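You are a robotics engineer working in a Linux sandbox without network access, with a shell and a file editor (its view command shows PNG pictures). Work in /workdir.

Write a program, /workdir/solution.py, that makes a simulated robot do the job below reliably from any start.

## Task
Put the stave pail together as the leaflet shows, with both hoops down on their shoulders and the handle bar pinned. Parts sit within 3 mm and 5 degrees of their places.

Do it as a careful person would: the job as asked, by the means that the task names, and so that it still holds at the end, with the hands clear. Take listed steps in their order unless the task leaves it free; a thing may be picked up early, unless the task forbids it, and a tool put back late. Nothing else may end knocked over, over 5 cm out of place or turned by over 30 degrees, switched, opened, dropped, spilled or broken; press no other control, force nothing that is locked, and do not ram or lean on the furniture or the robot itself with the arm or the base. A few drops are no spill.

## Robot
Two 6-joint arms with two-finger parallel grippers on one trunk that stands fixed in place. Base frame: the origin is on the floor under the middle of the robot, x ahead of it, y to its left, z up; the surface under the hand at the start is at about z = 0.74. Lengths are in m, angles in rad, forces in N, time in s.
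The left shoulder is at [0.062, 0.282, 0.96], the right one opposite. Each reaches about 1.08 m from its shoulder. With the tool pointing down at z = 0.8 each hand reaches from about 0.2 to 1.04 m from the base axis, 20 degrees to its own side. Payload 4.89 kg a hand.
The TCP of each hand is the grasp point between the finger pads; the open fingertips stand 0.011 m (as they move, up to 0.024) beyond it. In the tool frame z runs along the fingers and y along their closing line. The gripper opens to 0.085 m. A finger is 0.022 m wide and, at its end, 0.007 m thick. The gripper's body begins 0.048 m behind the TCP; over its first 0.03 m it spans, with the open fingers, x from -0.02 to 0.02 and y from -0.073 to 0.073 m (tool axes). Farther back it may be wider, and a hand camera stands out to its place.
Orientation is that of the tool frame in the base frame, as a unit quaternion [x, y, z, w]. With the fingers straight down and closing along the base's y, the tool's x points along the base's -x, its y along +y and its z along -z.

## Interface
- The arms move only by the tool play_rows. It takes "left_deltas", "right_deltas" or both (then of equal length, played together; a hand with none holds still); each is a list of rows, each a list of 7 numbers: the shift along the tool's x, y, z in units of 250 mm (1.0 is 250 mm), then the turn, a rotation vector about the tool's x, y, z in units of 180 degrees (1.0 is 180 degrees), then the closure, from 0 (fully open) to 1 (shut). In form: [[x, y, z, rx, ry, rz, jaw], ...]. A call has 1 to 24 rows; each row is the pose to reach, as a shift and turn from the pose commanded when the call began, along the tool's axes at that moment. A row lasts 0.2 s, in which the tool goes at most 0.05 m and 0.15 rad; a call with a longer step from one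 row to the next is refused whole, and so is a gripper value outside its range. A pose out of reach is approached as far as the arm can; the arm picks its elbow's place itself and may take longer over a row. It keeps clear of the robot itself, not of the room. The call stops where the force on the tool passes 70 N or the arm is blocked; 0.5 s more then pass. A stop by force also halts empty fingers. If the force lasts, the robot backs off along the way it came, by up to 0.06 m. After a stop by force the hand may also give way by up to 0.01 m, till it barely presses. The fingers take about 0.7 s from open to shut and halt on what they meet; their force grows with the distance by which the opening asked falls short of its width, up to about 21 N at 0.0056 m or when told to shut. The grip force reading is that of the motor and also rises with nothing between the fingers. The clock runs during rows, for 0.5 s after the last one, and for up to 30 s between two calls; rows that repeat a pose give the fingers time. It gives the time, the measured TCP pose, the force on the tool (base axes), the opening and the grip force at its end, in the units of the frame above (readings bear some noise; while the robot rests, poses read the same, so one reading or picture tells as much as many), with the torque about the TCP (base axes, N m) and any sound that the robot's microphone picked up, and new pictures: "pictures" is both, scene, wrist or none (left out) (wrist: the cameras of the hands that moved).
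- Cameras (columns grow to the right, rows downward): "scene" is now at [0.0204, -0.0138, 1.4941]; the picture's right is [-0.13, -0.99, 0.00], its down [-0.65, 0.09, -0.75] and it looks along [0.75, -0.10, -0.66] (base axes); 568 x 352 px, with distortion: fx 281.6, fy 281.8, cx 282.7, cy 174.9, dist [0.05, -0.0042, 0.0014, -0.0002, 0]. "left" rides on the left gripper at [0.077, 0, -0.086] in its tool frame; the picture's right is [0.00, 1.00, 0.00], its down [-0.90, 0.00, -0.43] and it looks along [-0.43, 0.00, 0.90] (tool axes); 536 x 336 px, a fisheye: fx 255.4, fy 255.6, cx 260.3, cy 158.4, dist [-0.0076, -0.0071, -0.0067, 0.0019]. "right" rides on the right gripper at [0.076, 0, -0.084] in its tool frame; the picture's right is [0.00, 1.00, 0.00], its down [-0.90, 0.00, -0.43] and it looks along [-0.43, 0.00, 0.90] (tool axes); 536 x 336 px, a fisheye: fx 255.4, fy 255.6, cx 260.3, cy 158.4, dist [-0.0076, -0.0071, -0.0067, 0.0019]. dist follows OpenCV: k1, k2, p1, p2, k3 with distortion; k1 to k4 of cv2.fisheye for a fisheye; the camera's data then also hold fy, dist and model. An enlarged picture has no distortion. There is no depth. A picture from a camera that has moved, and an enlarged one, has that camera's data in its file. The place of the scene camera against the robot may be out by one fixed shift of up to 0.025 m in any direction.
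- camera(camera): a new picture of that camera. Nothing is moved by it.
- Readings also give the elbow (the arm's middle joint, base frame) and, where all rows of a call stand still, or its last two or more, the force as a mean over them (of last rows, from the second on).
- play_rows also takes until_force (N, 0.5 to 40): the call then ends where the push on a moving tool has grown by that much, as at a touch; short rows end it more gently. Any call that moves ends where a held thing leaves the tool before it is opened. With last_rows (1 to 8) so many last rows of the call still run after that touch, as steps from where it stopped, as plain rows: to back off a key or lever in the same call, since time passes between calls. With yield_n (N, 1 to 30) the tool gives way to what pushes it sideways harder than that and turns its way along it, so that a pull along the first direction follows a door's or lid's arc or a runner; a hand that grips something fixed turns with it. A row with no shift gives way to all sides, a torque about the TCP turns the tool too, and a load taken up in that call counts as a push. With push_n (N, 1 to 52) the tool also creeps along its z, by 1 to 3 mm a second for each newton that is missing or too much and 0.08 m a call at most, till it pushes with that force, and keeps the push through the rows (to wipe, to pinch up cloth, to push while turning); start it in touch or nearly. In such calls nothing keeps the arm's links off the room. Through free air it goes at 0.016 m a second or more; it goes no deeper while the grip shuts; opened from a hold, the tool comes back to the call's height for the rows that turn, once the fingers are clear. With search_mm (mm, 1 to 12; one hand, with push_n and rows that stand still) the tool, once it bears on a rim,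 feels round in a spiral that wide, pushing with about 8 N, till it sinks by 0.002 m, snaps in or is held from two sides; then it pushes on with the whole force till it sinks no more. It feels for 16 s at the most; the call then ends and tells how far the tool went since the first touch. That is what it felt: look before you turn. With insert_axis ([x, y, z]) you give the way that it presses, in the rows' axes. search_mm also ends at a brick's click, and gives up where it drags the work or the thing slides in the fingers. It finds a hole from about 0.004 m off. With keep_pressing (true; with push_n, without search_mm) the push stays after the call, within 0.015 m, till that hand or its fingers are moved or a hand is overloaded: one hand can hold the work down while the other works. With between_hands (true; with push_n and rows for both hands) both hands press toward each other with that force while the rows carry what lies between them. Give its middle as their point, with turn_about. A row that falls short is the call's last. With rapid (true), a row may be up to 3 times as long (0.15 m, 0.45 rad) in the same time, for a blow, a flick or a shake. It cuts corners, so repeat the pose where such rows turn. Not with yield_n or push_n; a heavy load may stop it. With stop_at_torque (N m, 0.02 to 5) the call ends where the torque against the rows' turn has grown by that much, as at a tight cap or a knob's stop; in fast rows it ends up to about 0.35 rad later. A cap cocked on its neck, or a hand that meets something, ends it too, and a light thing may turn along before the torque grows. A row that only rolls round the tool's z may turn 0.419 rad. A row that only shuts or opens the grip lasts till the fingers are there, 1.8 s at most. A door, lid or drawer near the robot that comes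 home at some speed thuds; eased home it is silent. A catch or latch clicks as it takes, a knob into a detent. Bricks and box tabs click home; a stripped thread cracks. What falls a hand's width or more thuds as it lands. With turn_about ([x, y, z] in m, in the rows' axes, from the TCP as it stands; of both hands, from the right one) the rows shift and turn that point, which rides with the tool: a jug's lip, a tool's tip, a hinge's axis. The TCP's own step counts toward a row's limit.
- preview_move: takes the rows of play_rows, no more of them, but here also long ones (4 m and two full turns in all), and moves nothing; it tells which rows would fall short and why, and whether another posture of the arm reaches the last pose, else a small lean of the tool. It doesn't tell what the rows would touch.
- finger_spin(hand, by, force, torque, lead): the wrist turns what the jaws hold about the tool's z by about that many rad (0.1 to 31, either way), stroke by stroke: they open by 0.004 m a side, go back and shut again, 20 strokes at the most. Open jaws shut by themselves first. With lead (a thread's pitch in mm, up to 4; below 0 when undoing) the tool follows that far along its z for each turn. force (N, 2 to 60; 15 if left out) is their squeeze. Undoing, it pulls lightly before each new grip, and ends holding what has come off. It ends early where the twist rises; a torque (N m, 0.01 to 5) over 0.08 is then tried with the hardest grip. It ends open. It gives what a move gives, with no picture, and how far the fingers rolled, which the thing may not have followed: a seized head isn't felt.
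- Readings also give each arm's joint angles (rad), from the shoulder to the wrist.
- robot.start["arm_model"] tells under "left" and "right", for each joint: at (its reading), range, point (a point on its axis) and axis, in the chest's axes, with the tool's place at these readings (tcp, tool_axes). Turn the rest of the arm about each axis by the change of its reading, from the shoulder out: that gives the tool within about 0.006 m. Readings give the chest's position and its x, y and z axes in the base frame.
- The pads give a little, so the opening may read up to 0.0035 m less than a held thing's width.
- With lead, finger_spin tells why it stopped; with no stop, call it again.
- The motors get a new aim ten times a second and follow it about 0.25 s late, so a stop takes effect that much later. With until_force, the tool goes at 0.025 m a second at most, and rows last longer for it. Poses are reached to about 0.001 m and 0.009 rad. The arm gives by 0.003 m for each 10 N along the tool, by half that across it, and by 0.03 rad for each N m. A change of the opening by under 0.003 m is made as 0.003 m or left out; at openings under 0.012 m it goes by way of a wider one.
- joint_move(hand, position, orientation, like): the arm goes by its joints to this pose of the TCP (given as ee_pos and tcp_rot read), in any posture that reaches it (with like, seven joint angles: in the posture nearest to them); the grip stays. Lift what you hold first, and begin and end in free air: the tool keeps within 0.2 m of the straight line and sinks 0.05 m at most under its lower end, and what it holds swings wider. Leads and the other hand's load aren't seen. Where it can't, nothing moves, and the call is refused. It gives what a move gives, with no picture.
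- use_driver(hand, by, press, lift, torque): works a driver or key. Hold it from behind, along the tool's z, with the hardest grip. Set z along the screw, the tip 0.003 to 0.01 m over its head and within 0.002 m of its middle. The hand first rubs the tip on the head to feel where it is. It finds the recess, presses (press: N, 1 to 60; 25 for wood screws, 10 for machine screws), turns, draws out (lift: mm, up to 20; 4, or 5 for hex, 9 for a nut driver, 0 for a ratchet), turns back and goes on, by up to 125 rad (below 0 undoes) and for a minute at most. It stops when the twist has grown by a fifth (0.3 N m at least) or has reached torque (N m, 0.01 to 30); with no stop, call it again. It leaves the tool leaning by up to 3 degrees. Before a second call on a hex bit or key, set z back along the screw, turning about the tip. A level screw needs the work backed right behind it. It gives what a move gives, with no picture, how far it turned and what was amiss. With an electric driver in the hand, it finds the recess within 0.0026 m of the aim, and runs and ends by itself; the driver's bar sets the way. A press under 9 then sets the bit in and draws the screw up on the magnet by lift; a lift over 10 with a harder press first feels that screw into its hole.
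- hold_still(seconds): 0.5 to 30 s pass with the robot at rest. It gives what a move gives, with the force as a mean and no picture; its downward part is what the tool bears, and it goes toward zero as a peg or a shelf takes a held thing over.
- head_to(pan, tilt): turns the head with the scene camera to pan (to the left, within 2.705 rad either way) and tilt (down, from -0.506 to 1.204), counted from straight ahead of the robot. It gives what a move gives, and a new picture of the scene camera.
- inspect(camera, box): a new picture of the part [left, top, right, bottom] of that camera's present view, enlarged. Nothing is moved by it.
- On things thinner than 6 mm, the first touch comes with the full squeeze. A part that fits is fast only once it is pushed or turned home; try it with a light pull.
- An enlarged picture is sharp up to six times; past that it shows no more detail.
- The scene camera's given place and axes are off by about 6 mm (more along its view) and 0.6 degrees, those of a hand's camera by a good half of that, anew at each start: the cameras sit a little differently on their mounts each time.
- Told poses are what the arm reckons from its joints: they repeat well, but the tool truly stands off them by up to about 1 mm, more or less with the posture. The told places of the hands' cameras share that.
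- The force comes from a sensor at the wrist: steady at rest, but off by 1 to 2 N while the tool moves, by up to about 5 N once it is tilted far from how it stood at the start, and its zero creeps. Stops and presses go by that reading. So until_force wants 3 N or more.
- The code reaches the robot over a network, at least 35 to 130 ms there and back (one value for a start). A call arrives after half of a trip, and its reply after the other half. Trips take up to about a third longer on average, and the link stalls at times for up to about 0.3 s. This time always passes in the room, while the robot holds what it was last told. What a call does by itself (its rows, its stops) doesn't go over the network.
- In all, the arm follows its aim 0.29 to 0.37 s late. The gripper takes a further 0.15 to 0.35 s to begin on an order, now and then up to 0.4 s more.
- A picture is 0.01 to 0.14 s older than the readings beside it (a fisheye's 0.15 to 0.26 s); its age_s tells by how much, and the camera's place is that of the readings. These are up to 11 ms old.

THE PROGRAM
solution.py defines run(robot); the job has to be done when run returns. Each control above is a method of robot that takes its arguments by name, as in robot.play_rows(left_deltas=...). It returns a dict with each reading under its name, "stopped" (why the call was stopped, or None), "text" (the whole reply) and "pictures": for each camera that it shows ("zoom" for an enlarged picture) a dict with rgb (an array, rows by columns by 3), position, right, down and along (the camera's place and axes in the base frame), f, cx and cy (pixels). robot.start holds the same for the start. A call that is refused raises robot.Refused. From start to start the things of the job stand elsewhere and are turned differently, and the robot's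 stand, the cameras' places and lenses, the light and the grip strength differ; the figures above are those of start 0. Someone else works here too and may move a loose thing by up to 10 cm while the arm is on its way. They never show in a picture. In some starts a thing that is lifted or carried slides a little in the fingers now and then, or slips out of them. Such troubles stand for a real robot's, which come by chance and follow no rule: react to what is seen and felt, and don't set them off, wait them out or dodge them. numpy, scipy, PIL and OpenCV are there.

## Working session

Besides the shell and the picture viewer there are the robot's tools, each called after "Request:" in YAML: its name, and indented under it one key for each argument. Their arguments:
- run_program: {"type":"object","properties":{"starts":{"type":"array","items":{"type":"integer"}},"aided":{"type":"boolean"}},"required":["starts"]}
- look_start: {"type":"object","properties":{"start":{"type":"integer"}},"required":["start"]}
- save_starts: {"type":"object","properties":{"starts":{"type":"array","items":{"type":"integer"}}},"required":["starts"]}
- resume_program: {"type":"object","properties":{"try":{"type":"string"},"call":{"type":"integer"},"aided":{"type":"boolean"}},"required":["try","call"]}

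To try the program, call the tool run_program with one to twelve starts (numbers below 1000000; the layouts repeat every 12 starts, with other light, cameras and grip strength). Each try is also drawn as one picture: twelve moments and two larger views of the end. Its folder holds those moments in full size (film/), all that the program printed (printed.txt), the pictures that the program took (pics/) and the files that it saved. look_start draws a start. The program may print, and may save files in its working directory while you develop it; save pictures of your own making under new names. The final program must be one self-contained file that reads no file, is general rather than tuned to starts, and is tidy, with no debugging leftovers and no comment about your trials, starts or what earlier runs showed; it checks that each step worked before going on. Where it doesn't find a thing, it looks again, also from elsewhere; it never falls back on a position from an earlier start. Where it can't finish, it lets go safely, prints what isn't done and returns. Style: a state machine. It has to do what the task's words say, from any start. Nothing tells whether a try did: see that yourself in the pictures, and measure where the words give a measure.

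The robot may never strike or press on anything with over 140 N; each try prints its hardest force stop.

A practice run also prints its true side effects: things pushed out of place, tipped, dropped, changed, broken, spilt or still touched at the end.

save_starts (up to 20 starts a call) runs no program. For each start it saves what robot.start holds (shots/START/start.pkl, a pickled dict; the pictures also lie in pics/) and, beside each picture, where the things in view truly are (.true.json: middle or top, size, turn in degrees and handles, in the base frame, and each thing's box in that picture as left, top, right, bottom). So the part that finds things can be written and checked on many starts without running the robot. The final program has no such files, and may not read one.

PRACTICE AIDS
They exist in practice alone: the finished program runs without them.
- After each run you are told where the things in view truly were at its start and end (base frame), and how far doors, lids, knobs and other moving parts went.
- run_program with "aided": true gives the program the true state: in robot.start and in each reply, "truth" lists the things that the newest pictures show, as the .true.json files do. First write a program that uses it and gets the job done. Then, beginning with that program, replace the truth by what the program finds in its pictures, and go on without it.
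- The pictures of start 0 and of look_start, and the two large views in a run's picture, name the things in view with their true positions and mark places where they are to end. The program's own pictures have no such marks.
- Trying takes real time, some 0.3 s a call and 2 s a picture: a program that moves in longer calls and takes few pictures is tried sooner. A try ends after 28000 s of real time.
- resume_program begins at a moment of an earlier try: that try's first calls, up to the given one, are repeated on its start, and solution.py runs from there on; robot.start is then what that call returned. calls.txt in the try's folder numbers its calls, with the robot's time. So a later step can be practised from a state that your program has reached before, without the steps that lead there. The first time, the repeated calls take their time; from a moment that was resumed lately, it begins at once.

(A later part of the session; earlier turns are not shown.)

```bash
cd /workdir; cat src/g_find.py
```

```text
from f_grasp import *  # dev

# ----------------------------------------------------- finding what is there

class Grid:
    """Square cells over a rectangle of the table, into which pictures are swept at a chosen height."""

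    def __init__(self, rectangle, step):
        self.low, self.step = rectangle[0], step
        blocks = np.ceil((rectangle[1] - rectangle[0]) / step / 8).astype(int)
        self.size = tuple(8 * blocks)
        self.coarse = self.points(8 * np.moveaxis(np.indices(blocks + 2), 0, -1) - 4.5, 0.0)

    def points(self, cells, z):
        xy = self.low + self.step * np.asarray(cells)
        return np.concatenate([xy, z + 0 * xy[..., :1]], -1)

    def cells(self, pts):
        return tuple(np.clip(np.round((pts[..., :2] - self.low) / self.step).astype(int), 0, np.subtract(self.size, 1)).T)

    def pixels(self, view, z):
        return cv2.resize(view.project(self.coarse + z * EZ).astype(np.float32), None, fx=8, fy=8)[8:-8, 8:-8]

    def sweep(self, view, image, z):
        return cv2.remap(image, self.pixels(view, z), None, cv2.INTER_LINEAR)


def find_table(views, z):
    """The rectangle of the green top, as its least and greatest x and y."""
    grid = Grid(np.array([[0.2, -1.0], [1.5, 1.0]]), 5 * MM)
    green = sum(grid.sweep(v, np.minimum(colours(v)[..., TABLE], unmasked(v)), z) / 255 for v in views)
    seen = sum(grid.sweep(v, unmasked(v), z) / 255 for v in views)
    top = cv2.morphologyEx((green > 0.3 * seen + 0.1).astype(np.uint8), cv2.MORPH_OPEN, np.ones((5, 5)))
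    labels, _ = ndimage.label(cv2.dilate(top, np.ones((9, 9))))
    cells = np.argwhere((labels == np.bincount(labels[top > 0], minlength=2).argmax()) & (top > 0))
    if len(cells) < 8000:
        raise Trouble("the table is not in sight")
    return grid.points(np.percentile(cells, [0.1, 99.9], axis=0), z)[:, :2]


@cached
def edge_image(view):
    """Per pixel, in 127ths: how clearly an edge runs there, as a vector at twice the angle of its normal."""
    channels = contrast(view).astype(np.float32) / 128
    gx, gy = cv2.Sobel(channels, -1, 1, 0), cv2.Sobel(channels, -1, 0, 1)
    xx, yy, xy = (gx * gx).sum(2), (gy * gy).sum(2), (gx * gy).sum(2)
    size = np.sqrt(xx + yy) + 1e-3
    clear = ramp(size, 0.7, 3) * ramp(size / cv2.dilate(size, np.ones((3, 3))), 0.55, 0.9)
    return (127 * cv2.merge([xx - yy, 2 * xy]) * (clear / size ** 2)[..., None]).astype(np.int8)


class Layer:
    """The level edges and a tint on which the views agree, within a range of heights."""

    def __init__(self, grid, views, heights, known, tint):
        self.grid = grid
        sums = np.zeros((len(heights),) + grid.size + (4,), np.float32)
        for view in views:
            free = cv2.erode(unmasked(view) * (1 - silhouette(view, known)), np.ones((5, 5))) / np.float32(255)
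            image = np.dstack([edge_image(view) / np.float32(127), tint(colours(view)) / np.float32(255), free])
            image[..., :3] *= free[..., None]
            along = np.gradient(grid.pixels(view, heights[0]), axis=0).view(np.complex64)
            back = np.conj(along / (np.abs(along) + 1e-9)) ** 2
            for total, z in zip(sums, heights):
                swept = grid.sweep(view, image, z)
                swept.view(np.complex64)[..., :1] *= back
                total += swept
        sums /= sums[..., 3:] + 2
        best = np.hypot(sums[..., 0], sums[..., 1]).argmax(0)
        self.edges = np.take_along_axis(sums, best[None, ..., None], 0)[0, ..., :2].copy()
        self.height = np.asarray(heights)[best]
        self.tint = sums[..., 2].max(0)

    def matches(self, outline, turns, count, tinted=False):
        """Where an outline, given as a closed line of points, lies on the edges: (merit, flat pose), best first."""
        step = self.grid.step
        reach = math.ceil(np.linalg.norm(outline, axis=1).max() / step) + 1
        ends = np.vstack([outline, outline[:1]]) @ [1, 1j] / step
        line = np.concatenate([np.linspace(a, b, math.ceil(2 * abs(b - a)), endpoint=False) for a, b in zip(ends, ends[1:])])
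        along = np.conj(np.gradient(line))
        edges = np.pad(self.edges, ((reach, reach), (reach, reach), (0, 0)))
        merit, angle = np.zeros(self.grid.size), np.zeros(self.grid.size)
        for turn in turns:
            spin = np.exp(1j * turn)
            cells = np.round((line * spin).view(float).reshape(-1, 2)).astype(int) + reach
            template = np.zeros((2 * reach + 1,) * 2 + (2,), np.float32)
            np.add.at(template, tuple(cells.T), (-(along / np.abs(along) / spin) ** 2 / len(line)).view(float).reshape(-1, 2))
            found = cv2.matchTemplate(edges, template, cv2.TM_CCORR)
            if tinted:
                inside = cv2.fillConvexPoly(np.zeros(template.shape[:2], np.float32), cv2.convexHull(cells[:, ::-1]), 1)
                found *= 0.15 + 0.85 * cv2.filter2D(self.tint, -1, inside / inside.sum())
            angle[found > merit] = turn
            merit = np.maximum(merit, found)
        peaks = np.argwhere((merit == ndimage.maximum_filter(merit, 11)) & (merit > 0.04))
        peaks = sorted(map(tuple, peaks), key=lambda cell: -merit[cell])[:count]
        return [(merit[cell], pose(self.grid.points(cell, 0.0), rot(angle[cell] * EZ))) for cell in peaks]

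    def level(self, flat, outline):
        """The height of the edges under an outline."""
        cells = self.grid.cells(apply(flat, layers(*[(outline * [t, 1], 0) for t in np.linspace(0.1, 0.9, 9)])))
        return np.average(self.height[cells], weights=(self.edges[cells] ** 2).sum(1) + 1e-6)


def rectangle(length, width):
    return np.array([[-1, -1], [1, -1], [1, 1], [-1, 1]]) * [length / 2, width / 2]


def pine(classes):
    return classes[..., PINE]


def paper(classes):
    return 255 - np.maximum(classes[..., WOOD], classes[..., TABLE])


def red(classes):
    return classes[..., RED]


def nearest_views(thing, views, count=10):
    showing = [v for v in views if sample(unmasked(v), v.project(thing.middle[None]))[0] > 250]
    return sorted(showing, key=lambda v: np.linalg.norm(v.pose[:3, 3] - thing.middle))[:count]


def core(thing):
    """Points well inside a thing that is all of one piece."""
    shape = thing.shape
    return apply(thing.T, shape.middle + 0.6 * (shape.sparse[::3] - shape.middle))


def share(thing, views, colour):
    """How much of a thing's core shows this class of colour."""
    pixels = [(v, v.project(core(thing))) for v in views]
    shown = [sample(colours(v), px)[sample(unmasked(v), px) > 250, colour] for v, px in pixels]
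    return np.concatenate(shown + [[0]]).mean() / 255


def clashes(thing, others):
    close = [o for o in others if np.linalg.norm(o.middle - thing.middle) < o.shape.radius + thing.shape.radius]
    return any((o.shape.depths(apply(inv(o.T), core(thing))).min(1) < 0).mean() > 0.15 for o in close)


def turned_over(thing):
    """The thing in the poses that look much like its own."""
    about_middle = lambda turn: thing.T @ pose(thing.shape.middle, rot(turn)) @ pose(-thing.shape.middle)
    if thing.kind in STAVE_LENGTH:
        return [thing.at(about_middle(math.pi * axis)) for axis in (EX, EY, EZ)]
    if thing.kind == "bottom":
        return [thing.at(about_middle(side * FACET / 3 * EZ)) for side in (1, -1)]
    return []


def centred(kind, middle, R):
    return Thing(kind, pose(middle - R @ SHAPES[kind].middle, R))


COUNTS = {"bottom": 1, "wide": 1, "narrow": 1, "short": 10, "long": 2, "bar": 1, "pin": 1,
          "rack": 2, "block": 1, "leaflet": 1}
SLENDER = ("short", "long", "bar", "pin")
FAINT, SEEN, SURE = 0.25, 0.4, 0.52


def freedom(world, thing):
    """How a thing may differ from its pose. One that stands on the table is put exactly there and can only slide."""
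    if tilt_of(thing.T) > 0.015:
        return FREE
    thing.T = pose(thing.T[:3, 3], rot(yaw_of(thing.T) * EZ))
    height = thing.T[2, 3] + thing.shape.low[2] - world.table_z
    if abs(height) > 4 * MM:
        return UPRIGHT
    thing.T = shifted(thing.T, -height * EZ)
    return FLAT


def right_way_round(world, thing, views, others):
    guesses = [thing.at(thing.T)] + turned_over(thing)
    for guess in guesses:
        fit(guess, views, others, COARSE[1:], freedom(world, guess))
    sunk = lambda guess: max(0.0, world.table_z - 1.5 * MM - guess.skin[:, 2].min())
    return max(guesses, key=lambda guess: likeness(guess, views, others) - 15 * sunk(guess))


class Survey:
    """Brings the world up to date with a set of views. The things in `joined` can only move as one."""

    def __init__(self, world, views, joined=()):
        self.world, self.views, self.joined = world, views, joined
        self.grid = Grid(world.table + [[0.005, 0.05], [-0.04, -0.05]], 2.5 * MM)

    def update(self):
        for step in (self.drop_gone, self.find_furniture, self.calibrate, self.find_standing_staves, self.calibrate,
                     self.find_rings, self.find_lying_staves, self.find_small_things, self.find_pin,
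                     self.find_leaning_staves, self.calibrate, self.review, self.note_clutter):
            step()

    def unknowns(self):
        joined = [t for t in self.joined if t in self.world.things]
        loose = [Unknown([t], freedom(self.world, t)) for t in self.world.things if t not in joined]
        return loose + [Unknown(joined, FLAT)] if joined else loose

    def drop_gone(self):
        world = self.world
        self.calibrate()
        for thing in list(world.things):
            judge(thing, outlines(thing, nearest_views(thing, self.views), world.things))
        least = lambda t: SURE if t.kind in SLENDER and t not in self.joined else FAINT
        world.things = [t for t in world.things if t.score > least(t) or t.visible < 60]

    def missing(self, *kinds):
        return sum(COUNTS[kind] - len(self.world.of_kind(kind)) for kind in kinds)

    def layer(self, heights, known, tint):
        return Layer(self.grid, self.views, self.world.table_z + np.array(heights) * MM, known, tint)

    def standing(self, kind, flat, height=0.0):
        return Thing(kind, shifted(flat, (self.world.table_z + height) * EZ))

    def best(self, guesses, spread=FREE, reaches=COARSE):
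        """Fit each guess to the pictures and give the one that they bear out best."""
        views = nearest_views(guesses[0], self.views)
        for guess in guesses:
            fit(guess, views, self.world.things, reaches, spread)
        return max(guesses, key=lambda guess: guess.score)

    def right_way_round(self, thing):
        return right_way_round(self.world, thing, nearest_views(thing, self.views), self.world.things)

    def admit(self, finds, least=SEEN):
        for thing in sorted(finds, key=lambda t: -t.score - t.shape.radius * 3):
            if thing.score > least and self.missing(thing.kind) > 0 and not clashes(thing, self.world.things):
                self.world.things.append(thing)

    def find_furniture(self):
        layer = self.layer(range(5, 30, 5), self.world.things, paper)
        found = layer.matches(rectangle(0.04, LEAFLET[0]) + [0.02, 0], np.radians(range(-40, 41, 2)), 3 * self.missing("leaflet"), True)
        self.admit([self.best([self.standing("leaflet", T)], FLAT, (20, 15, 10, 6, 4, 3)) for _, T in found], FAINT)
        found = layer.matches(rectangle(*2 * RACK[:2]), np.radians(range(0, 180, 5)), 3 * self.missing("rack"))
        self.admit([self.best([self.standing("rack", T)], FLAT) for _, T in found], FAINT)

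    def find_rings(self):
        layer = self.layer(range(5, 30, 5), self.world.of_kind("bottom", *HOOPS, *STAVE_LENGTH), paper)
        kinds = [kind for kind in ("bottom", *HOOPS) if self.missing(kind)]
        rings = [self.best([self.standing(kind, T @ turned(a * EZ)) for a in (0, 0.17, 0.35)[:1 if kind in HOOPS else 3]], FLAT)
                 for _, T in layer.matches(polygon(0.08, 48), [0], len(kinds) + 1) for kind in kinds]
        for ring in sorted(rings, key=lambda t: -t.score):
            hollow = share(ring, nearest_views(ring, self.views), TABLE) > 0.15
            apart = all(gap(ring.T, other.T)[0] > 0.03 for other in self.world.of_kind("bottom", *HOOPS))
            if apart and hollow == (ring.kind in HOOPS) and ring.score > FAINT and self.missing(ring.kind):
                self.world.things.append(ring)

    def find_standing_staves(self):
        finds = []
        for kind, length in STAVE_LENGTH.items():
            layer = self.layer(length / MM + np.array([-2, 2.5, 7]), self.world.of_kind(*STAVE_LENGTH), pine)
            for _, T in layer.matches(rectangle(0.038, 0.009), np.radians(range(0, 180, 15)), 3 * self.missing(kind), True):
                foot = np.clip(layer.level(T, rectangle(0.038, 0.009)) + 2 * MM - length - self.world.table_z, 0, FLOOR)
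                guesses = [self.standing(kind, T @ turned(a * EZ) @ pose(-5 * MM * EY), foot) for a in (0, math.pi)]
                if share(guesses[0], self.views, WOOD) > 0.75:
                    finds.append(self.best(guesses, UPRIGHT))
        self.admit(finds)

    def find_lying_staves(self):
        layer = self.layer(range(5, 50, 5), self.world.of_kind("leaflet", *STAVE_LENGTH), pine)
        finds = []
        for kind, (width, rolls) in itertools.product(STAVE_LENGTH, ((0.039, (0,)), (0.029, (-45, 45)), (0.018, (-105, -75)))):
            outline = rectangle(STAVE_LENGTH[kind], width)
            for _, T in layer.matches(outline, np.radians(range(0, 180, 4)), 2 * self.missing(kind), True):
                middle = T[:3, 3] + layer.level(T, outline) * EZ
                guesses = [centred(kind, middle, T[:3, :3] @ frame(EX, EY) @ rot(roll * EZ)) for roll in np.radians(rolls)]
                if share(guesses[0], nearest_views(guesses[0], self.views), WOOD) > 0.75:
                    finds.append(self.best(guesses))
        finds = [self.right_way_round(t) for t in finds if t.score > 0.3 and share(t, nearest_views(t, self.views), PINE) > 0.55]
        self.admit(finds, SURE)

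    def find_small_things(self):
        layer = self.layer(range(5, 30, 5), self.world.things, red)
        h, head = BAR_SIDE / 2, 15 * MM
        side = np.array([[-BAR_END, head], [BAR_NECK, head], [BAR_NECK, h], [BAR_END, h]])
        found = layer.matches(np.vstack([side, side[::-1] * [1, -1]]), np.radians(range(0, 360, 4)), 3 * self.missing("bar"))
        self.admit([self.best([self.standing("bar", T @ turned(a * EZ), h) for a in (0, math.pi)]) for _, T in found])
        found = layer.matches(rectangle(2 * BLOCK[0], 2 * BLOCK[0]), np.radians(range(0, 90, 10)), 3 * self.missing("block"))
        self.admit([self.best([self.standing("block", T)], FLAT) for _, T in found])

    def find_pin(self):
        layer = self.layer(range(5, 55, 8), self.world.of_kind("leaflet"), red)
        redness = cv2.blur(layer.tint, (5, 5))
        spot = self.grid.points(np.unravel_index(redness.argmax(), redness.shape), self.world.table_z)
        head = (PIN_SHAFT + PIN_HEAD / 2) * EZ
        lying = [frame(heading(a), EZ) for a in np.arange(12) * math.pi / 6]
        guesses = [Thing("pin", pose(spot + PIN_HEAD_R * EZ - R @ head, R)) for R in lying] + [Thing("pin", pose(spot))]
        self.admit([self.best(guesses, (0.01, 0.01, 0.004, 0.1, 0.1, 0.4))])

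    def leftovers(self):
        """Clouds of points that no view sees through and that the known things don't account for."""
        world, leaflets = self.world, self.world.of_kind("leaflet")
        grid, heights = Grid(world.table + [[0.01], [-0.02]], 5 * MM), world.table_z + np.arange(7, 200, 5) * MM
        votes = np.zeros((len(heights),) + grid.size + (3,), np.float32)
        for view in self.views:
            seen = unmasked(view)
            ground = view.on_plane(np.dstack(np.indices(seen.shape)[::-1]), world.table_z)[..., :2]
            over_table = np.all((ground > world.table[0] + 0.01) & (ground < world.table[1] - 0.01), -1)
            solid = colours(view)[..., [WOOD, RED]].max(2)
            odd = np.where(silhouette(view, leaflets), colours(view)[..., PINE], solid * over_table)
            odd *= 1 - cv2.dilate(silhouette(view, [t for t in world.things if t not in leaflets]), np.ones((5, 5)))
            image = np.minimum(np.dstack([255 - cv2.dilate(solid, np.ones((3, 3))), odd, seen]), seen[..., None])
            for total, z in zip(votes, heights):
                total += grid.sweep(view, image, z)
        clear, odd, seen = np.moveaxis(votes, -1, 0)
        solid = (clear < 0.08 * seen) & (odd > 0.2 * seen + 255)
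        cells = np.argwhere(solid)
        points = grid.points(cells[:, 1:], heights[cells[:, :1]])
        for leaflet in leaflets:
            solid[tuple(cells.T)] = leaflet.shape.depths(apply(inv(leaflet.T), points))[:, 0] > 6 * MM
        labels = ndimage.label(solid)[0][tuple(cells.T)]
        clouds = [points[labels == k] for k, size in enumerate(np.bincount(labels)) if k and size > 50]
        return [cloud for cloud in clouds if cloud[:, 2].min() < world.table_z + 0.05]

    def find_leaning_staves(self):
        finds = []
        for cloud in self.leftovers() if self.missing(*STAVE_LENGTH) else []:
            centre = cloud.mean(0)
            along, across, _ = np.linalg.svd(cloud - centre, full_matrices=False)[2]
            along *= math.copysign(1, along[2])
            low, high = np.percentile((cloud - centre) @ along, [1, 99])
            for kind, length in STAVE_LENGTH.items():
                if self.missing(kind) and high - low > 0.05:
                    guesses = [centred(kind, centre + t * along, frame(along, across) @ rot(roll * EZ))
                               for t in (low + length / 2, (low + high) / 2, high - length / 2) for roll in (0, 0.8, 1.6, 2.4)]
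                    finds.append(self.right_way_round(self.best(guesses, reaches=(14, 10) + COARSE)))
        self.admit(finds, SURE)

    def calibrate(self):
        """Fit all things and the cameras' mounts together."""
        adjust(self.unknowns(), self.views, reaches=(6, 4, 3, 2, 1.5, 1.5), camera="mount")

    def review(self):
        """Settle which way round each thing is, now that all that hides it is known."""
        things = self.world.things
        adjust(self.unknowns(), self.views, (), FINE, "jitter")
        for k, thing in enumerate(things):
            if thing not in self.joined:
                others = things[:k] + things[k + 1:]
                thing.T = right_way_round(self.world, thing, nearest_views(thing, self.views, 14), others).T

    def note_clutter(self):
        points = np.vstack(self.leftovers() + [np.zeros((0, 3))])
        for leaflet in self.world.of_kind("leaflet"):
            points = points[leaflet.shape.depths(apply(inv(leaflet.T), points))[:, 0] > 0.035]
        self.world.clutter = thinned(points, 8 * MM)


def place_camera(world, views, reaches, offsets=((0, 0, 0),)):
    """Find a camera's mount from the known things, setting out from each of the offsets."""
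    mount, tries = views[0].mount, []
    start = mount.T
    for offset in offsets:
        mount.T = shifted(start, offset)
        scores = adjust([Unknown(world.things, FIXED)], views, reaches=reaches, camera="mount")
        tries.append((np.mean(scores), mount.T))
    mount.T = max(tries, key=lambda pair: pair[0])[1]
```

```bash
cd /workdir; sed -n 1,330p src/h_job.py
```

```text
from g_find import *  # dev

# --------------------------------------------------------------------- pail

LONG_SLOTS, FAR_SLOTS, NEAR_SLOTS = (0, 6), (7, 8, 9, 10, 11), (1, 2, 3, 4, 5)
STEPS = [("long", LONG_SLOTS), ("short", FAR_SLOTS), ("short", NEAR_SLOTS),
         ("wide", ("wide",)), ("narrow", ("narrow",)), ("bar", ("bar",)), ("pin", ("pin",))]
NAMES = {"bottom": "bottom", "short": "short stave", "long": "long stave", "wide": "wide hoop", "narrow": "narrow hoop",
         "bar": "handle bar", "pin": "pin"}
STAVE_TOP = FLOOR + STAVE_LENGTH["short"]
HOOP_Z = {"wide": FLOOR + SHOULDERS[0], "narrow": FLOOR + SHOULDERS[1]}
BAR_Y = STAVE_RADII[2] + 1.5 * MM + BAR_NECK


class Pail:
    """The bottom and the parts put on it so far. The bottom's y points to the left long stave."""

    def __init__(self, bottom):
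        bottom.T = pose(bottom.T[:3, 3], rot(wrap(yaw_of(bottom.T), FACET) * EZ))
        self.bottom = bottom
        self.parts = {}

    def take_stock(self, world):
        """Count as fitted just those things that are at a place in the pail."""
        self.parts = {}
        for kind, slots in STEPS[:-1]:
            for slot, thing in itertools.product(slots, world.of_kind(kind)):
                off = thing.middle - apply(self.place(slot), thing.shape.middle)
                if np.linalg.norm(off * [1, 1, 0.1 if kind in HOOPS else 1]) < 8 * MM and (kind not in STAVE_LENGTH or gap(thing.T, self.place(slot))[1] < 0.2):
                    self.parts[slot] = thing
        for pin in world.of_kind("pin") if "bar" in self.parts else []:
            if gap(pin.T, self.place("pin"))[0] < 5 * MM:
                self.parts["pin"] = pin

    def imagined(self, world, shift):
        """The world without its loose parts, and with the pail built on the bottom after it has moved by the shift."""
        future = copy.copy(world)
        future.things = [t for t in world.things if t.kind not in NAMES] + [self.bottom.at(shifted(self.bottom.T, shift))]
        future.things += [Thing(kind, shifted(self.place(slot), shift)) for kind, slots in STEPS[:-1] for slot in slots]
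        return future

    @property
    def score(self):
        """How well the last pictures bore the pail out as a whole."""
        return sum(t.score * t.visible for t in self.members) / (sum(t.visible for t in self.members) + 1)

    @property
    def between_steps(self):
        return len(self.parts) in itertools.accumulate(len(slots) for _, slots in STEPS)

    @property
    def members(self):
        return [self.bottom, *self.parts.values()]

    @property
    def points(self):
        return np.vstack([t.skin[::60] for t in self.members])

    def landmarks(self, kind):
        """What a hand's camera should take in to line up a part of this kind."""
        if kind in STAVE_LENGTH:
            return self.bottom.skin[::200]
        if kind == "pin":
            return apply(self.parts["bar"].T, cuboid((0.03, BAR_END), (-0.02, 0.02), (0,)))
        return apply(self.bottom.T, layers((polygon(STAVE_RADII[2], 12), STAVE_TOP), (polygon(STAVE_RADII[2], 2, math.pi / 2), 0.19)))

    def next_step(self):
        for kind, slots in STEPS:
            free = [slot for slot in slots if slot not in self.parts]
            if free:
                return kind, free
        return None, []

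    def place(self, slot):
        """Where the part for a slot is to end."""
        T = self.bottom.T
        if slot in HOOPS:
            return T @ pose(HOOP_Z[slot] * EZ)
        if slot == "bar":
            return T @ pose([0, BAR_Y, FLOOR + EYE_Z], rot(-math.pi / 2 * EZ))
        if slot == "pin":
            return pose(apply(self.parts["bar"].T, BAR_HOLE * EX) + (BAR_SIDE / 2 - PIN_SHAFT) * EZ, T[:3, :3])
        return T @ turned(slot * FACET * EZ) @ pose([0, APOTHEM + 0.4 * MM, FLOOR])

    @property
    def staves(self):
        return {slot: part for slot, part in self.parts.items() if part.kind in STAVE_LENGTH}

    def stray(self, slot):
        """How far a stave is from its place: at its middle, or about half of that at its top."""
        stave = self.parts[slot]
        marks = np.array([stave.shape.middle, stave.shape.middle * [1, 1, 2]])
        return (np.linalg.norm(apply(stave.T, marks) - apply(self.place(slot), marks), axis=1) * [1, 0.55]).max()

    def bar_pose(self):
        """The bar's place, in line with the holes as they now stand."""
        T = self.place("bar")
        left, right = (apply(self.parts[slot].T, np.array([0, 5 * MM, EYE_Z])) for slot in LONG_SLOTS)
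        along = unit(right - left)
        return pose(left + along * (along @ (T[:3, 3] - left)), frame(along, T[:3, 2])[:, [2, 1, 0]] * [1, -1, 1])

    def stave_seats(self, slot, free):
        T = self.place(slot)
        hover = T @ pose(19 * MM * EZ)
        beside = [self.parts.get((slot + side) % FACETS) for side in (1, -1)]
        cost = 3.0 * (all(beside) and len(free) > 1) + 1.0 * (not any(p and p.kind == "long" for p in beside))
        cost += 0.7 * (not any(beside))
        starts = [(hover @ pose([0, 0.025, 0.006]), 0.4), (hover @ pose(0.115 * EZ), 0.8)]
        if not any(beside):
            starts.append((hover @ pose(0.012 * EZ), 0.0))
        for side, part in zip((1, -1), beside):
            if any(beside) and not part:
                starts.append((self.place(slot + 0.5 * side) @ pose(0.027 * EZ), 0.0))
        return [Seat(slot, [start, hover, T], cost + extra) for start, extra in starts]

    def seats(self, kind, free):
        if kind in STAVE_LENGTH:
            return [seat for slot in free for seat in self.stave_seats(slot, free)]
        T = self.place(kind)
        if kind == "bar":
            travel = BAR_END - BAR_Y + STAVE_RADII[2]
            ends = [T, T @ turned(math.pi * EX)]
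            return [Seat(kind, [end @ pose(-(travel + back) * EX) for back in (0.015, 0.004)] + [end]) for end in ends]
        ends = [T @ turned(k * math.pi / 12 * EZ) for k in range(24)]
        if kind == "pin":
            return [Seat(kind, [shifted(end, (PIN_SHAFT + up) * EZ) for up in (0.02, 0.004)] + [end]) for end in ends]
        height = HOOPS[kind][1]
        heights = [FLOOR + STAVE_LENGTH["long"] + 0.012, STAVE_TOP + 0.004, STAVE_TOP + 0.0035 + PINCH[kind] - height]
        ends += [end @ pose(height * EZ, rot(math.pi * EX)) for end in ends]
        return [Seat(kind, [shifted(end, (z - HOOP_Z[kind]) * EZ) for z in heights]) for end in ends]


# ------------------------------------------------------------- state machine

IN_HAND = (0.004, 0.0005, 0.004, 0.02, 0.08, 0.02)
LYING = (0.004, 0.004, 0.001, 0.01, 0.01, 0.08)
NUDGED = (0.004, 0.004, 1e-6, 1e-6, 1e-6, 0.03)
LEANING = (0.001, 0.0005, 0.0003, 0.04, 0.012, 0.02)
RESTING = (0.001, 0.001, 0.001, 0.004, 0.004, 0.001)
ASTRAY, ASKEW = 2.0 * MM, 3.0 * MM
SETBACKS, MENDINGS, CLEARINGS = 6, 8, 16

# From where a hand's camera surveys the table: ahead of its middle, to the hand's side of it, yaw and tilt.
LOOKOUTS = [(-0.30, 0.40, 0, 0), (-0.30, 0.10, 0, 0), (-0.12, 0.02, 0, 0), (-0.08, 0.24, 0, 0.1), (-0.08, 0.45, 0, 0.1),
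            (0.06, 0.38, 0, 0.1), (0.04, 0.16, 0, 0.15), (-0.02, 0.10, 1.3, 0), (-0.22, 0.10, 1.3, 0), (0.0, 0.30, 2.6, 0),
            (-0.20, 0.42, -1.5, 0), (0.04, 0.42, -1.5, 0), (0.0, 0.18, -1.5, 0)]
TALLEST = 0.26


class Job:
    """Each state is a method that does one step and gives the next state."""

    def __init__(self, robot):
        self.rig, self.world, self.pail = Rig(robot), World(), None
        self.plan = self.arm = self.slot = self.way = self.helper = None
        self.after_parking = None
        self.setbacks = self.mendings = self.clearings = self.progress = 0

    def run(self):
        state = self.survey
        while state:
            try:
                state = state()
            except Trouble as trouble:
                state = self.setback(state, trouble)

    def setback(self, state, trouble):
        print(f"{state.__name__}: {trouble}")
        self.setbacks += 1
        return self.recover if self.setbacks < SETBACKS + 4 else self.abandon

    # ---- moving

    def space(self, arm):
        return Space(self.world, [arm.load], self.rig.other(arm))

    def travel(self, arm, goal):
        if max(gap(arm.T, goal)) > 0.002:
            arm.trail = []
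            self.rig.run(arm, Route(self.space(arm), arm, goal).rows())
        arm.trail = []

    def make_room(self, arm):
        other = self.rig.other(arm)
        self.travel(other, home_pose(other))

    def go_home(self):
        for arm in sorted(self.rig.arms, key=lambda arm: -arm.T[2, 3]):
            self.travel(arm, home_pose(arm))

    def stand_off(self, arm, T, direction, distances):
        """The first pose along a direction that is well clear of the things, else the farthest that can be had."""
        space, best = self.space(arm), shifted(T, distances[0] * direction)
        carried = apply(arm.grip, arm.load.shape.sparse) if arm.load else None
        width = arm.width if arm.load else arm.opening
        before = -math.inf
        for distance in distances:
            goal = shifted(T, distance * direction)
            clearance = space.gaps(arm.kin, arm.joints(goal), width, carried)[0][0]
            if not arm.reaches(goal) or clearance < min(before - MM, 5 * MM):
                break
            best, before = goal, clearance
            if clearance > 0.016:
                break
        return best

    def grasp(self, arm, thing, grasp):
        T, opening = thing.T @ grasp.T, arm.opening
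        self.rig.slide(arm, backed(T, gap(arm.T, T)[0]), backed(T, 0.022))
        if self.rig.feel(arm, T, force=6):
            raise Trouble(f"the fingers met something on the way to the {NAMES[thing.kind]}")
        self.rig.set_jaws(arm, 0.0)
        if abs(arm.width - grasp.width) > 3 * MM:
            self.rig.set_jaws(arm, opening)
            raise Trouble(f"the fingers did not close on the {NAMES[thing.kind]}")
        arm.load, arm.grip = thing, inv(grasp.T)

    def release(self, arm, play=RELEASE):
        arm.load = None
        self.rig.set_jaws(arm, arm.width + play)
        self.rig.withdraw(arm, self.stand_off(arm, arm.T, -arm.T[:3, 2], (0.04, 0.06, 0.09, 0.12)))

    def take_hold(self, hold):
        """Grip a part of the pail where it stands."""
        arm, part = hold.arm, hold.thing
        arm.opening = hold.opening
        T = part.T @ hold.grasp.T
        self.travel(arm, self.stand_off(arm, T, -T[:3, 2], (0.04, 0.08, 0.12)))
        self.measure_pail(self.look(arm, part.skin[::20], self.pail.points))
        self.grasp(arm, part, hold.grasp)

    def set_upright(self, arm):
        slot = next(slot for slot, part in self.pail.parts.items() if part is arm.load)
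        self.rig.feel(arm, arm.holding(self.pail.place(slot)), force=12)

    # ---- looking

    def tour(self, aside):
        """Pictures from above, by each hand in turn. Until they are read, all the room below counts as filled."""
        world, views = self.world, []
        lid = min(world.table_z + TALLEST, min(arm.T[2, 3] for arm in self.rig.arms) - 0.04)
        world.clutter = layers((lattice(world.table, 0.012), lid))
        for arm in self.rig.arms:
            self.make_room(arm)
            arm.opening = OPEN
            for ahead, out, yaw, tilt in LOOKOUTS:
                x, y = world.table.mean(0) + [ahead + aside, (out + aside) * arm.kin.sign]
                T = pose([x, y, world.table_z + TALLEST + 0.08], rot((yaw + 10 * aside) * arm.kin.sign * EZ) @ rot(-tilt * EY) @ DOWN)
                if arm.reaches(T) and self.space(arm).gaps(arm.kin, arm.joints(T), OPEN)[0][0] > 0.015:
                    self.travel(arm, T)
                    views.append(self.rig.picture(arm.side))
        self.go_home()
        return views

    def look(self, arm, points, context=np.zeros((0, 3))):
        """Enlarged views of the points from all cameras; the far ones take in the context too."""
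        wide = np.vstack([points, context])
        return self.rig.zoom(arm.side, points) + self.rig.zoom("scene", wide) + self.rig.zoom(self.rig.other(arm).side, wide)

    def measure_loose(self, arm, thing):
        views = self.look(arm, thing.skin[::20])
        adjust([Unknown([thing], LYING)], views, self.world.things, camera="jitter")
        if thing.score < SEEN:
            raise Trouble(f"the {NAMES[thing.kind]} is not where it should be")
        return views

    def held(self, arm):
        return Unknown([arm.load], IN_HAND, arm.T @ pose(0.01 * EZ))

    def find_load(self, arm, views):
        """Find how the load lies in the hand, even if it has turned or slid there. Tells whether it is seen."""
        load, pads = arm.load, arm.T @ pose(0.01 * EZ)
        guesses = [load.at(load.T)]
        slips = [pose([0, 0, z], rot(turn * EY)) for z in (0, 0.008) for turn in (0, 0.12, -0.12, 0.3, -0.3, 0.55, -0.55, 0.9, -0.9)]
        slips += [turned(turn * axis) for axis in (EX, EZ) for turn in (0.3, -0.3)]
        others = [t for t in self.world.things if t is not load]
        if fit(guesses[0], views, others, COARSE[1:], IN_HAND, pads) < SURE + 0.1:
            guesses += [load.at(pads @ slip @ inv(pads) @ load.T) for slip in slips]
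            for guess in guesses[1:]:
                fit(guess, views, others, COARSE, IN_HAND, pads)
        best = max(guesses, key=lambda guess: guess.score * guess.visible / (guess.visible + 20))
        if best.score > 0.3:
            load.T = best.T
            arm.grip = inv(arm.T) @ load.T
        return best.score > 0.3

    def measure_load(self, arm, with_pail=False):
        """Find how the load lies in the hand, and where the pail stands against it."""
        load, pail = arm.load, self.pail
        if with_pail:
            views = self.look(arm, np.vstack([load.skin[::20], pail.landmarks(load.kind)]), pail.points)
        else:
            views = self.look(arm, load.skin[::20])
        seen = self.find_load(arm, views)
        unknowns = [self.held(arm)] + [Unknown(pail.members, NUDGED)] * with_pail
        adjust(unknowns, views, self.world.things, (6, 4, 2.5, 1.5, 1.2, 1.0), "jitter")
        arm.grip = inv(arm.T) @ load.T
        if not seen or load.score < SEEN:
            raise Trouble(f"the {NAMES[load.kind]} is not seen in the hand")
        if with_pail and pail.score < FAINT:
            raise Trouble("the pail is not where it should be")

    def measure_pail(self, views):
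        """Find the pail, and then each of its parts by itself."""
        pail, things = self.pail, self.world.things
        adjust([Unknown(pail.members, NUDGED)], views, things, COARSE[1:], "jitter")
        if pail.score < FAINT:
            raise Trouble("the pail is not where it should be")
        for slot, stave in pail.staves.items():
            tries = []
            for lean in (0, 0.03, 0.06, 0.09, -0.02):
                stave.T = pail.place(slot) @ turned(lean * EX)
                tries.append((fit(stave, views, things, FINE, LEANING, stave.T) - 2 * abs(lean), stave.T))
            stave.T = max(tries, key=lambda pair: pair[0])[1]
        unknowns = [Unknown([t], LEANING, t.T) if t.kind in STAVE_LENGTH else Unknown([t], RESTING if t.kind in HOOPS else FREE)
                    for t in pail.parts.values()]
        adjust(unknowns + [Unknown([pail.bottom], FIXED)], views, things, FINE[1:], "jitter")

    # ---- planning

    def loose(self, *kinds):
        return [t for t in self.world.of_kind(*kinds) if t not in self.pail.members]

    def seats(self):
        kind, free = self.pail.next_step()
        seats = self.pail.seats(kind, free)
        if kind == "bar":
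            holds = plan_holds(self.world, self.rig.arms, self.pail.parts[0], brace_grasps())
            seats = [Seat(kind, seat.way, hold.cost, hold) for seat in seats for hold in holds]
        return seats
```

```bash
cd /workdir; sed -n 331,660p src/h_job.py
```

```text
    def set_aside(self, things):
        """The state that gets one of the things into the open: by lifting it, by lifting what is in its way, or by a push."""
        world, arms = self.world, self.rig.arms
        self.clearings += 1
        if self.clearings > CLEARINGS:
            return None
        self.plan = plan_lift(world, arms, things)
        for thing in [] if self.plan else things:
            beside = cKDTree(thing.skin)
            crowd = [t for t in self.loose(*GRASPS) if t is not thing and beside.query(t.skin[::5])[0].min() < 0.08]
            if not self.plan and crowd and plan_lift(world, arms, [thing], crowd):
                needed = [t for t in crowd if not plan_lift(world, arms, [thing], [other for other in crowd if other is not t])]
                self.plan = plan_lift(world, arms, needed or crowd)
        if self.plan:
            self.after_parking = self.clear_site
            return self.pick
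        self.plan = next(filter(None, (plan_shove(world, arms, thing) for thing in things)), None)
        return self.plan and self.shove

    # ---- states

    def survey(self):
        rig, world = self.rig, self.world
        if self.setbacks > SETBACKS:
            return self.finish
        if world.things:
            self.go_home()
        else:
            rig.aim_head(0.8 * EX + world.table_z * EZ)
            world.table = find_table(list(rig.lenses.values()), world.table_z)
        views = []
        for aside in (0.0, -0.05):
            views += self.tour(aside)
            if not world.things:
                world.table = find_table(views, world.table_z)
            survey = Survey(world, views, self.pail.members if self.pail else ())
            survey.update()
            if not survey.missing(*GRASPS):
                break
        if survey.missing("bottom"):
            raise Trouble("the pail's bottom is not found")
        bottom = world.of_kind("bottom")[0]
        if not self.pail or self.pail.bottom is not bottom:
            self.pail = Pail(bottom)
        self.pail.take_stock(world)
        place_camera(world, [rig.aim_head(bottom.middle)], (30, 20, 12, 8, 5, 4), 0.018 * np.array([0 * EX, EX, -EX, EY, -EY]))
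        tiles = [bottom.middle + cuboid((-0.15, 0.15), (y - 0.12, y + 0.12), (0, 0.15)) for y in (-0.25, 0, 0.25)]
        place_camera(world, [view for tile in tiles for view in rig.zoom("scene", tile)], (5, 3, 2, 1.5))
        return self.clear_site

    def clear_site(self):
        """Parts go aside that lie where the pail is to stand, or that it would hem in."""
        world, arms, pail = self.world, self.rig.arms, self.pail
        shift = np.zeros(3) if pail.parts else plan_site(world, arms, pail.bottom)
        future = pail.imagined(world, shift)
        parts = self.loose(*GRASPS)
        for part in parts:
            skin = part.skin - pail.bottom.T[:3, 3]
            distance = np.min([np.linalg.norm((skin - t * shift)[:, :2], axis=1) for t in (0, 0.5, 1)], 0)
            in_the_way = (distance < RIM + 0.008).any() if shift.any() else (distance[skin[:, 2] > RIM_TOP] < RIM).any()
            if not in_the_way and distance.min() < RIM + 0.08:
                now, later = plan_lift(world, arms, [part], parts), plan_lift(future, arms, [part])
                in_the_way = now and (not later or later.cost > now.cost + 3)
            state = in_the_way and self.set_aside([part])
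            if state:
                return state
        return self.draw_bottom if shift.any() else self.choose

    def draw_bottom(self):
        world, arms, bottom = self.world, self.rig.arms, self.pail.bottom
        shift = plan_site(world, arms, bottom)
        near_side = [g for g in GRASPS["bottom"] if unit((bottom.T @ g.T)[:2, 3] - bottom.middle[:2]) @ unit(shift[:2]) > 0.7]
        ahead = Space(world, [bottom])
        for hold in plan_holds(world, arms, bottom, near_side):
            if min(ahead.hand_gap(shifted(hold.stance.T, t * shift), 0.015) for t in (0.5, 1)) > 4 * MM:
                self.arm, hold.opening = hold.arm, 11 * MM
                self.make_room(hold.arm)
                self.take_hold(hold)
                self.rig.feel(hold.arm, shifted(hold.arm.T, shift), force=12)
                self.release(hold.arm)
                return self.inspect
        return self.choose

    def choose(self):
        kind, _ = self.pail.next_step()
        if not kind:
            return self.finish
        if not self.loose(kind):
            raise Trouble(f"no {NAMES[kind]} is found")
        seats = self.seats()
        if not seats:
            raise Trouble(f"there is no way to fit the {NAMES[kind]}")
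        self.plan, self.after_parking = plan_fetch(self.world, self.rig.arms, self.loose(kind), seats), None
        if self.plan:
            return self.pick
        state = self.set_aside(self.loose(kind))
        if not state:
            raise Trouble(f"no {NAMES[kind]} can be reached")
        return state

    def pick(self):
        arm, thing, grasp = self.plan.arm, self.plan.thing, self.plan.grasp
        self.arm = arm
        self.make_room(arm)
        arm.opening = self.plan.opening
        T = thing.T @ grasp.T
        self.travel(arm, self.stand_off(arm, T, -T[:3, 2], (0.05, 0.08, 0.11, 0.14)))
        self.measure_loose(arm, thing)
        thing.misses.append(thing.T @ grasp.T)
        if gap(thing.T @ grasp.T, T)[0] > 5 * MM:
            thing.misses.pop()
            return self.clear_site
        self.grasp(arm, thing, grasp)
        self.rig.withdraw(arm, self.stand_off(arm, arm.T, EZ, (0.03, 0.06, 0.1, 0.14)))
        self.measure_load(arm)
        return self.park if self.after_parking else self.carry if grasp.final else self.hand_over

    def park(self):
        arm, thing = self.arm, self.arm.load
        self.make_room(arm)
        parking = plan_parking(self.world, arm, self.pail.bottom.middle)
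        if not parking:
            raise Trouble(f"there is no room to set the {NAMES[thing.kind]} down")
        self.travel(arm, shifted(parking.T, 0.05 * EZ))
        self.rig.slide(arm, shifted(parking.T, 0.025 * EZ))
        self.rig.feel(arm, shifted(parking.T, -2 * MM * EZ))
        self.release(arm, 0.02)
        thing.T = shifted(thing.T, (self.world.table_z - thing.skin[:, 2].min()) * EZ)
        if self.after_parking != self.survey:
            self.measure_loose(arm, thing)
        return self.after_parking

    def shove(self):
        arm, T = self.plan.arm, self.plan.T
        self.make_room(arm)
        self.rig.set_jaws(arm, 0.0)
        self.travel(arm, self.stand_off(arm, T, EZ, (0.06, 0.1, 0.14)))
        self.rig.slide(arm, shifted(T, 0.04 * EZ))
        if self.rig.feel(arm, T):
            raise Trouble(f"the fingers met something behind the {NAMES[self.plan.thing.kind]}")
        self.rig.feel(arm, shifted(T, self.plan.shift), force=6)
        clear = shifted(arm.T, -4 * MM * unit(self.plan.shift))
        self.world.things.remove(self.plan.thing)
        self.rig.withdraw(arm, clear, self.stand_off(arm, clear, EZ, (0.06, 0.1, 0.14)))
        return self.survey

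    def hand_over(self):
        giver, taker, thing = self.arm, self.rig.other(self.arm), self.arm.load
        x = self.world.table[0, 0] + 0.15
        places = [np.array([x, self.pail.bottom.T[1, 3] + y, self.world.table_z + 0.28]) for y in (-0.17, 0.17)]
        relay = plan_relay(self.world, giver, taker, self.seats(), places)
        if not relay:
            raise Trouble(f"there is no way to hand the {NAMES[thing.kind]} over")
        self.travel(giver, giver.holding(relay.held))
        taker.opening = relay.grasp.width + 20 * MM
        self.travel(taker, backed(thing.T @ relay.grasp.T, 0.06))
        self.measure_load(giver)
        self.grasp(taker, thing, relay.grasp)
        taker.trail, giver.load, self.arm = [], None, taker
        self.rig.set_jaws(giver, giver.width + 12 * MM)
        self.rig.withdraw(giver, backed(giver.T, 0.06))
        self.make_room(taker)
        self.measure_load(taker)
        return self.carry

    def carry(self):
        arm = self.arm
        seating = plan_seat(Space(self.world, [arm.load]), arm, arm.load.shape, inv(arm.grip), arm.width, self.seats())
        if not seating:
            raise Trouble(f"the {NAMES[arm.load.kind]} can't be fitted as it is held")
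        self.way = inv(self.pail.bottom.T) @ seating.seat.way
        self.slot, self.helper = seating.seat.name, seating.seat.helper
        self.travel(arm, arm.holding(seating.seat.way[0]))
        self.measure_load(arm, with_pail=True)
        return {"wide": self.lay_hoop, "narrow": self.lay_hoop, "bar": self.thread_bar, "pin": self.set_pin}.get(self.slot, self.set_stave)

    def goal(self, k):
        return self.arm.holding(self.pail.bottom.T @ self.way[k])

    def set_stave(self):
        arm, stave = self.arm, self.arm.load
        self.rig.slide(arm, self.goal(0), step=0.01)
        self.rig.feel(arm, self.goal(1), shifted(self.goal(2), -2 * MM * EZ), force=6)
        if stave.T[2, 3] - self.pail.place(self.slot)[2, 3] > 2.5 * MM:
            raise Trouble("the stave stops short of the groove's floor")
        return self.let_go()

    def let_go(self, play=RELEASE):
        part = self.arm.load
        self.pail.parts[self.slot] = part
        self.release(self.arm, play)
        part.T = self.pail.place(self.slot) if self.slot not in ("bar", "pin") else part.T
        return self.inspect

    def inspect(self):
        pail = self.pail
        self.measure_pail(self.look(self.arm, pail.points[::4] if "wide" in pail.parts else pail.landmarks("short"), pail.points))
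        for part in pail.parts.values():
            if part.score < FAINT and part.visible > 60:
                raise Trouble(f"a {NAMES[part.kind]} is not in its place")
        if len(pail.parts) > self.progress:
            self.progress, self.setbacks = len(pail.parts), 0
        self.slot = max(pail.staves, key=pail.stray, default=None)
        if pail.staves and pail.stray(self.slot) > (ASTRAY if pail.between_steps else ASKEW) and self.mendings < MENDINGS:
            self.mendings += 1
            return self.spread if self.slot in LONG_SLOTS and "wide" in pail.parts else self.straighten
        return self.choose

    def straighten(self):
        stave = self.pail.parts[self.slot]
        holds = plan_holds(self.world, self.rig.arms, stave, crown_grasps(stave.kind))
        if not holds:
            return self.choose
        self.arm = holds[0].arm
        self.make_room(self.arm)
        self.take_hold(holds[0])
        self.set_upright(self.arm)
        return self.let_go()

    def spread(self):
        """Under the hoops one long stave follows the other, so both are set upright together."""
        holds = [plan_holds(self.world, self.rig.arms, self.pail.parts[slot], brace_grasps()) for slot in LONG_SLOTS]
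        pairs = [(a, b) for a, b in itertools.product(*holds) if a.stance.leaves_room(b.arm, b.stance.T, OPEN, 0.012)]
        if not pairs:
            return self.straighten
        pair = min(pairs, key=lambda pair: pair[0].cost + pair[1].cost)
        self.make_room(pair[0].arm)
        for hold in pair:
            self.take_hold(hold)
        for arm in self.rig.arms:
            self.set_upright(arm)
        for arm in self.rig.arms:
            self.release(arm)
        return self.inspect

    def lay_hoop(self):
        arm = self.arm
        self.rig.slide(arm, self.goal(0), step=0.01)
        if self.rig.feel(arm, self.goal(1)):
            raise Trouble("the hoop meets the long staves")
        self.measure_load(arm, with_pail=True)
        if self.rig.feel(arm, self.goal(1), self.goal(2)):
            raise Trouble("the hoop meets the short staves")
        return self.let_go(37 * MM)

    def thread_bar(self):
        arm, helper = self.arm, self.helper.arm
        self.take_hold(self.helper)
        self.set_upright(helper)
        self.rig.slide(arm, self.goal(0), self.goal(1), step=0.01)
        stave = helper.load
        views = self.look(arm, np.vstack([arm.load.skin[::20], stave.skin[::40]]), self.pail.points)
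        rest = [t for t in self.pail.members if t is not stave]
        adjust([self.held(arm), Unknown([stave], LEANING, stave.T), Unknown(rest, NUDGED)], views, self.world.things, FINE, "jitter")
        for hand in (arm, helper):
            hand.grip = inv(hand.T) @ hand.load.T
        lined_up = self.pail.bar_pose() @ inv(self.pail.place("bar"))
        way = [lined_up @ self.goal(k) for k in (1, 2)]
        self.rig.slide(arm, way[0], step=0.005)
        if self.rig.feel(arm, way[1], force=9) and gap(arm.T, way[1])[0] > 2 * MM:
            raise Trouble("the bar sticks")
        self.let_go()
        self.release(helper)
        return self.inspect

    def set_pin(self):
        arm, pin = self.arm, self.arm.load
        self.rig.slide(arm, self.goal(0), self.goal(1), step=0.01)
        self.measure_load(arm, with_pail=True)
        self.rig.feel(arm, self.goal(1), shifted(self.goal(2), -1 * MM * EZ), force=4)
        if pin.T[2, 3] - self.pail.place("pin")[2, 3] > 2.5 * MM:
            raise Trouble("the pin stops short")
        return self.let_go()

    def recover(self):
        """Back out the way the hands came, let go of the pail, and put down what is still held."""
        members = self.pail.members if self.pail else []
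        for arm in sorted(self.rig.arms, key=lambda arm: (arm.load is not None) + (arm.load in members)):
            if arm.load in members:
                self.release(arm)
            elif arm.trail:
                self.rig.withdraw(arm, *arm.trail[::-1])
        for arm in self.rig.arms:
            if arm.load and (self.find_load(arm, self.look(arm, arm.load.skin[::20])) or arm.width > 4 * MM):
                self.arm, self.after_parking = arm, self.survey
                return self.park
            if arm.load:
                self.world.things.remove(arm.load)
                arm.load = None
        return self.survey

    def finish(self):
        self.go_home()
        return self.report()

    def abandon(self):
        """Lower what is held till it rests, let go and rise."""
        for arm in self.rig.arms:
            with contextlib.suppress(Trouble):
                if arm.load:
                    self.rig.feel(arm, shifted(arm.T, (self.world.table_z - arm.load.skin[:, 2].min()) * EZ))
                    self.rig.set_jaws(arm, arm.width + RELEASE)
                self.rig.feel(arm, shifted(arm.T, max(0.0, self.world.table_z + TALLEST - arm.T[2, 3]) * EZ), force=10)
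        return self.report()

    def report(self):
        missing = [NAMES[kind] for kind, slots in STEPS for slot in slots if not self.pail or slot not in self.pail.parts]
        askew = [NAMES[part.kind] for slot, part in self.pail.staves.items() if self.pail.stray(slot) > ASKEW] if self.pail else []
        if missing or askew:
            print(f"Not done. Not fitted: {', '.join(missing) or 'none'}. Askew: {', '.join(askew) or 'none'}.")
        else:
            print("The pail is together.")


def run(robot):
    Job(robot).run()
```

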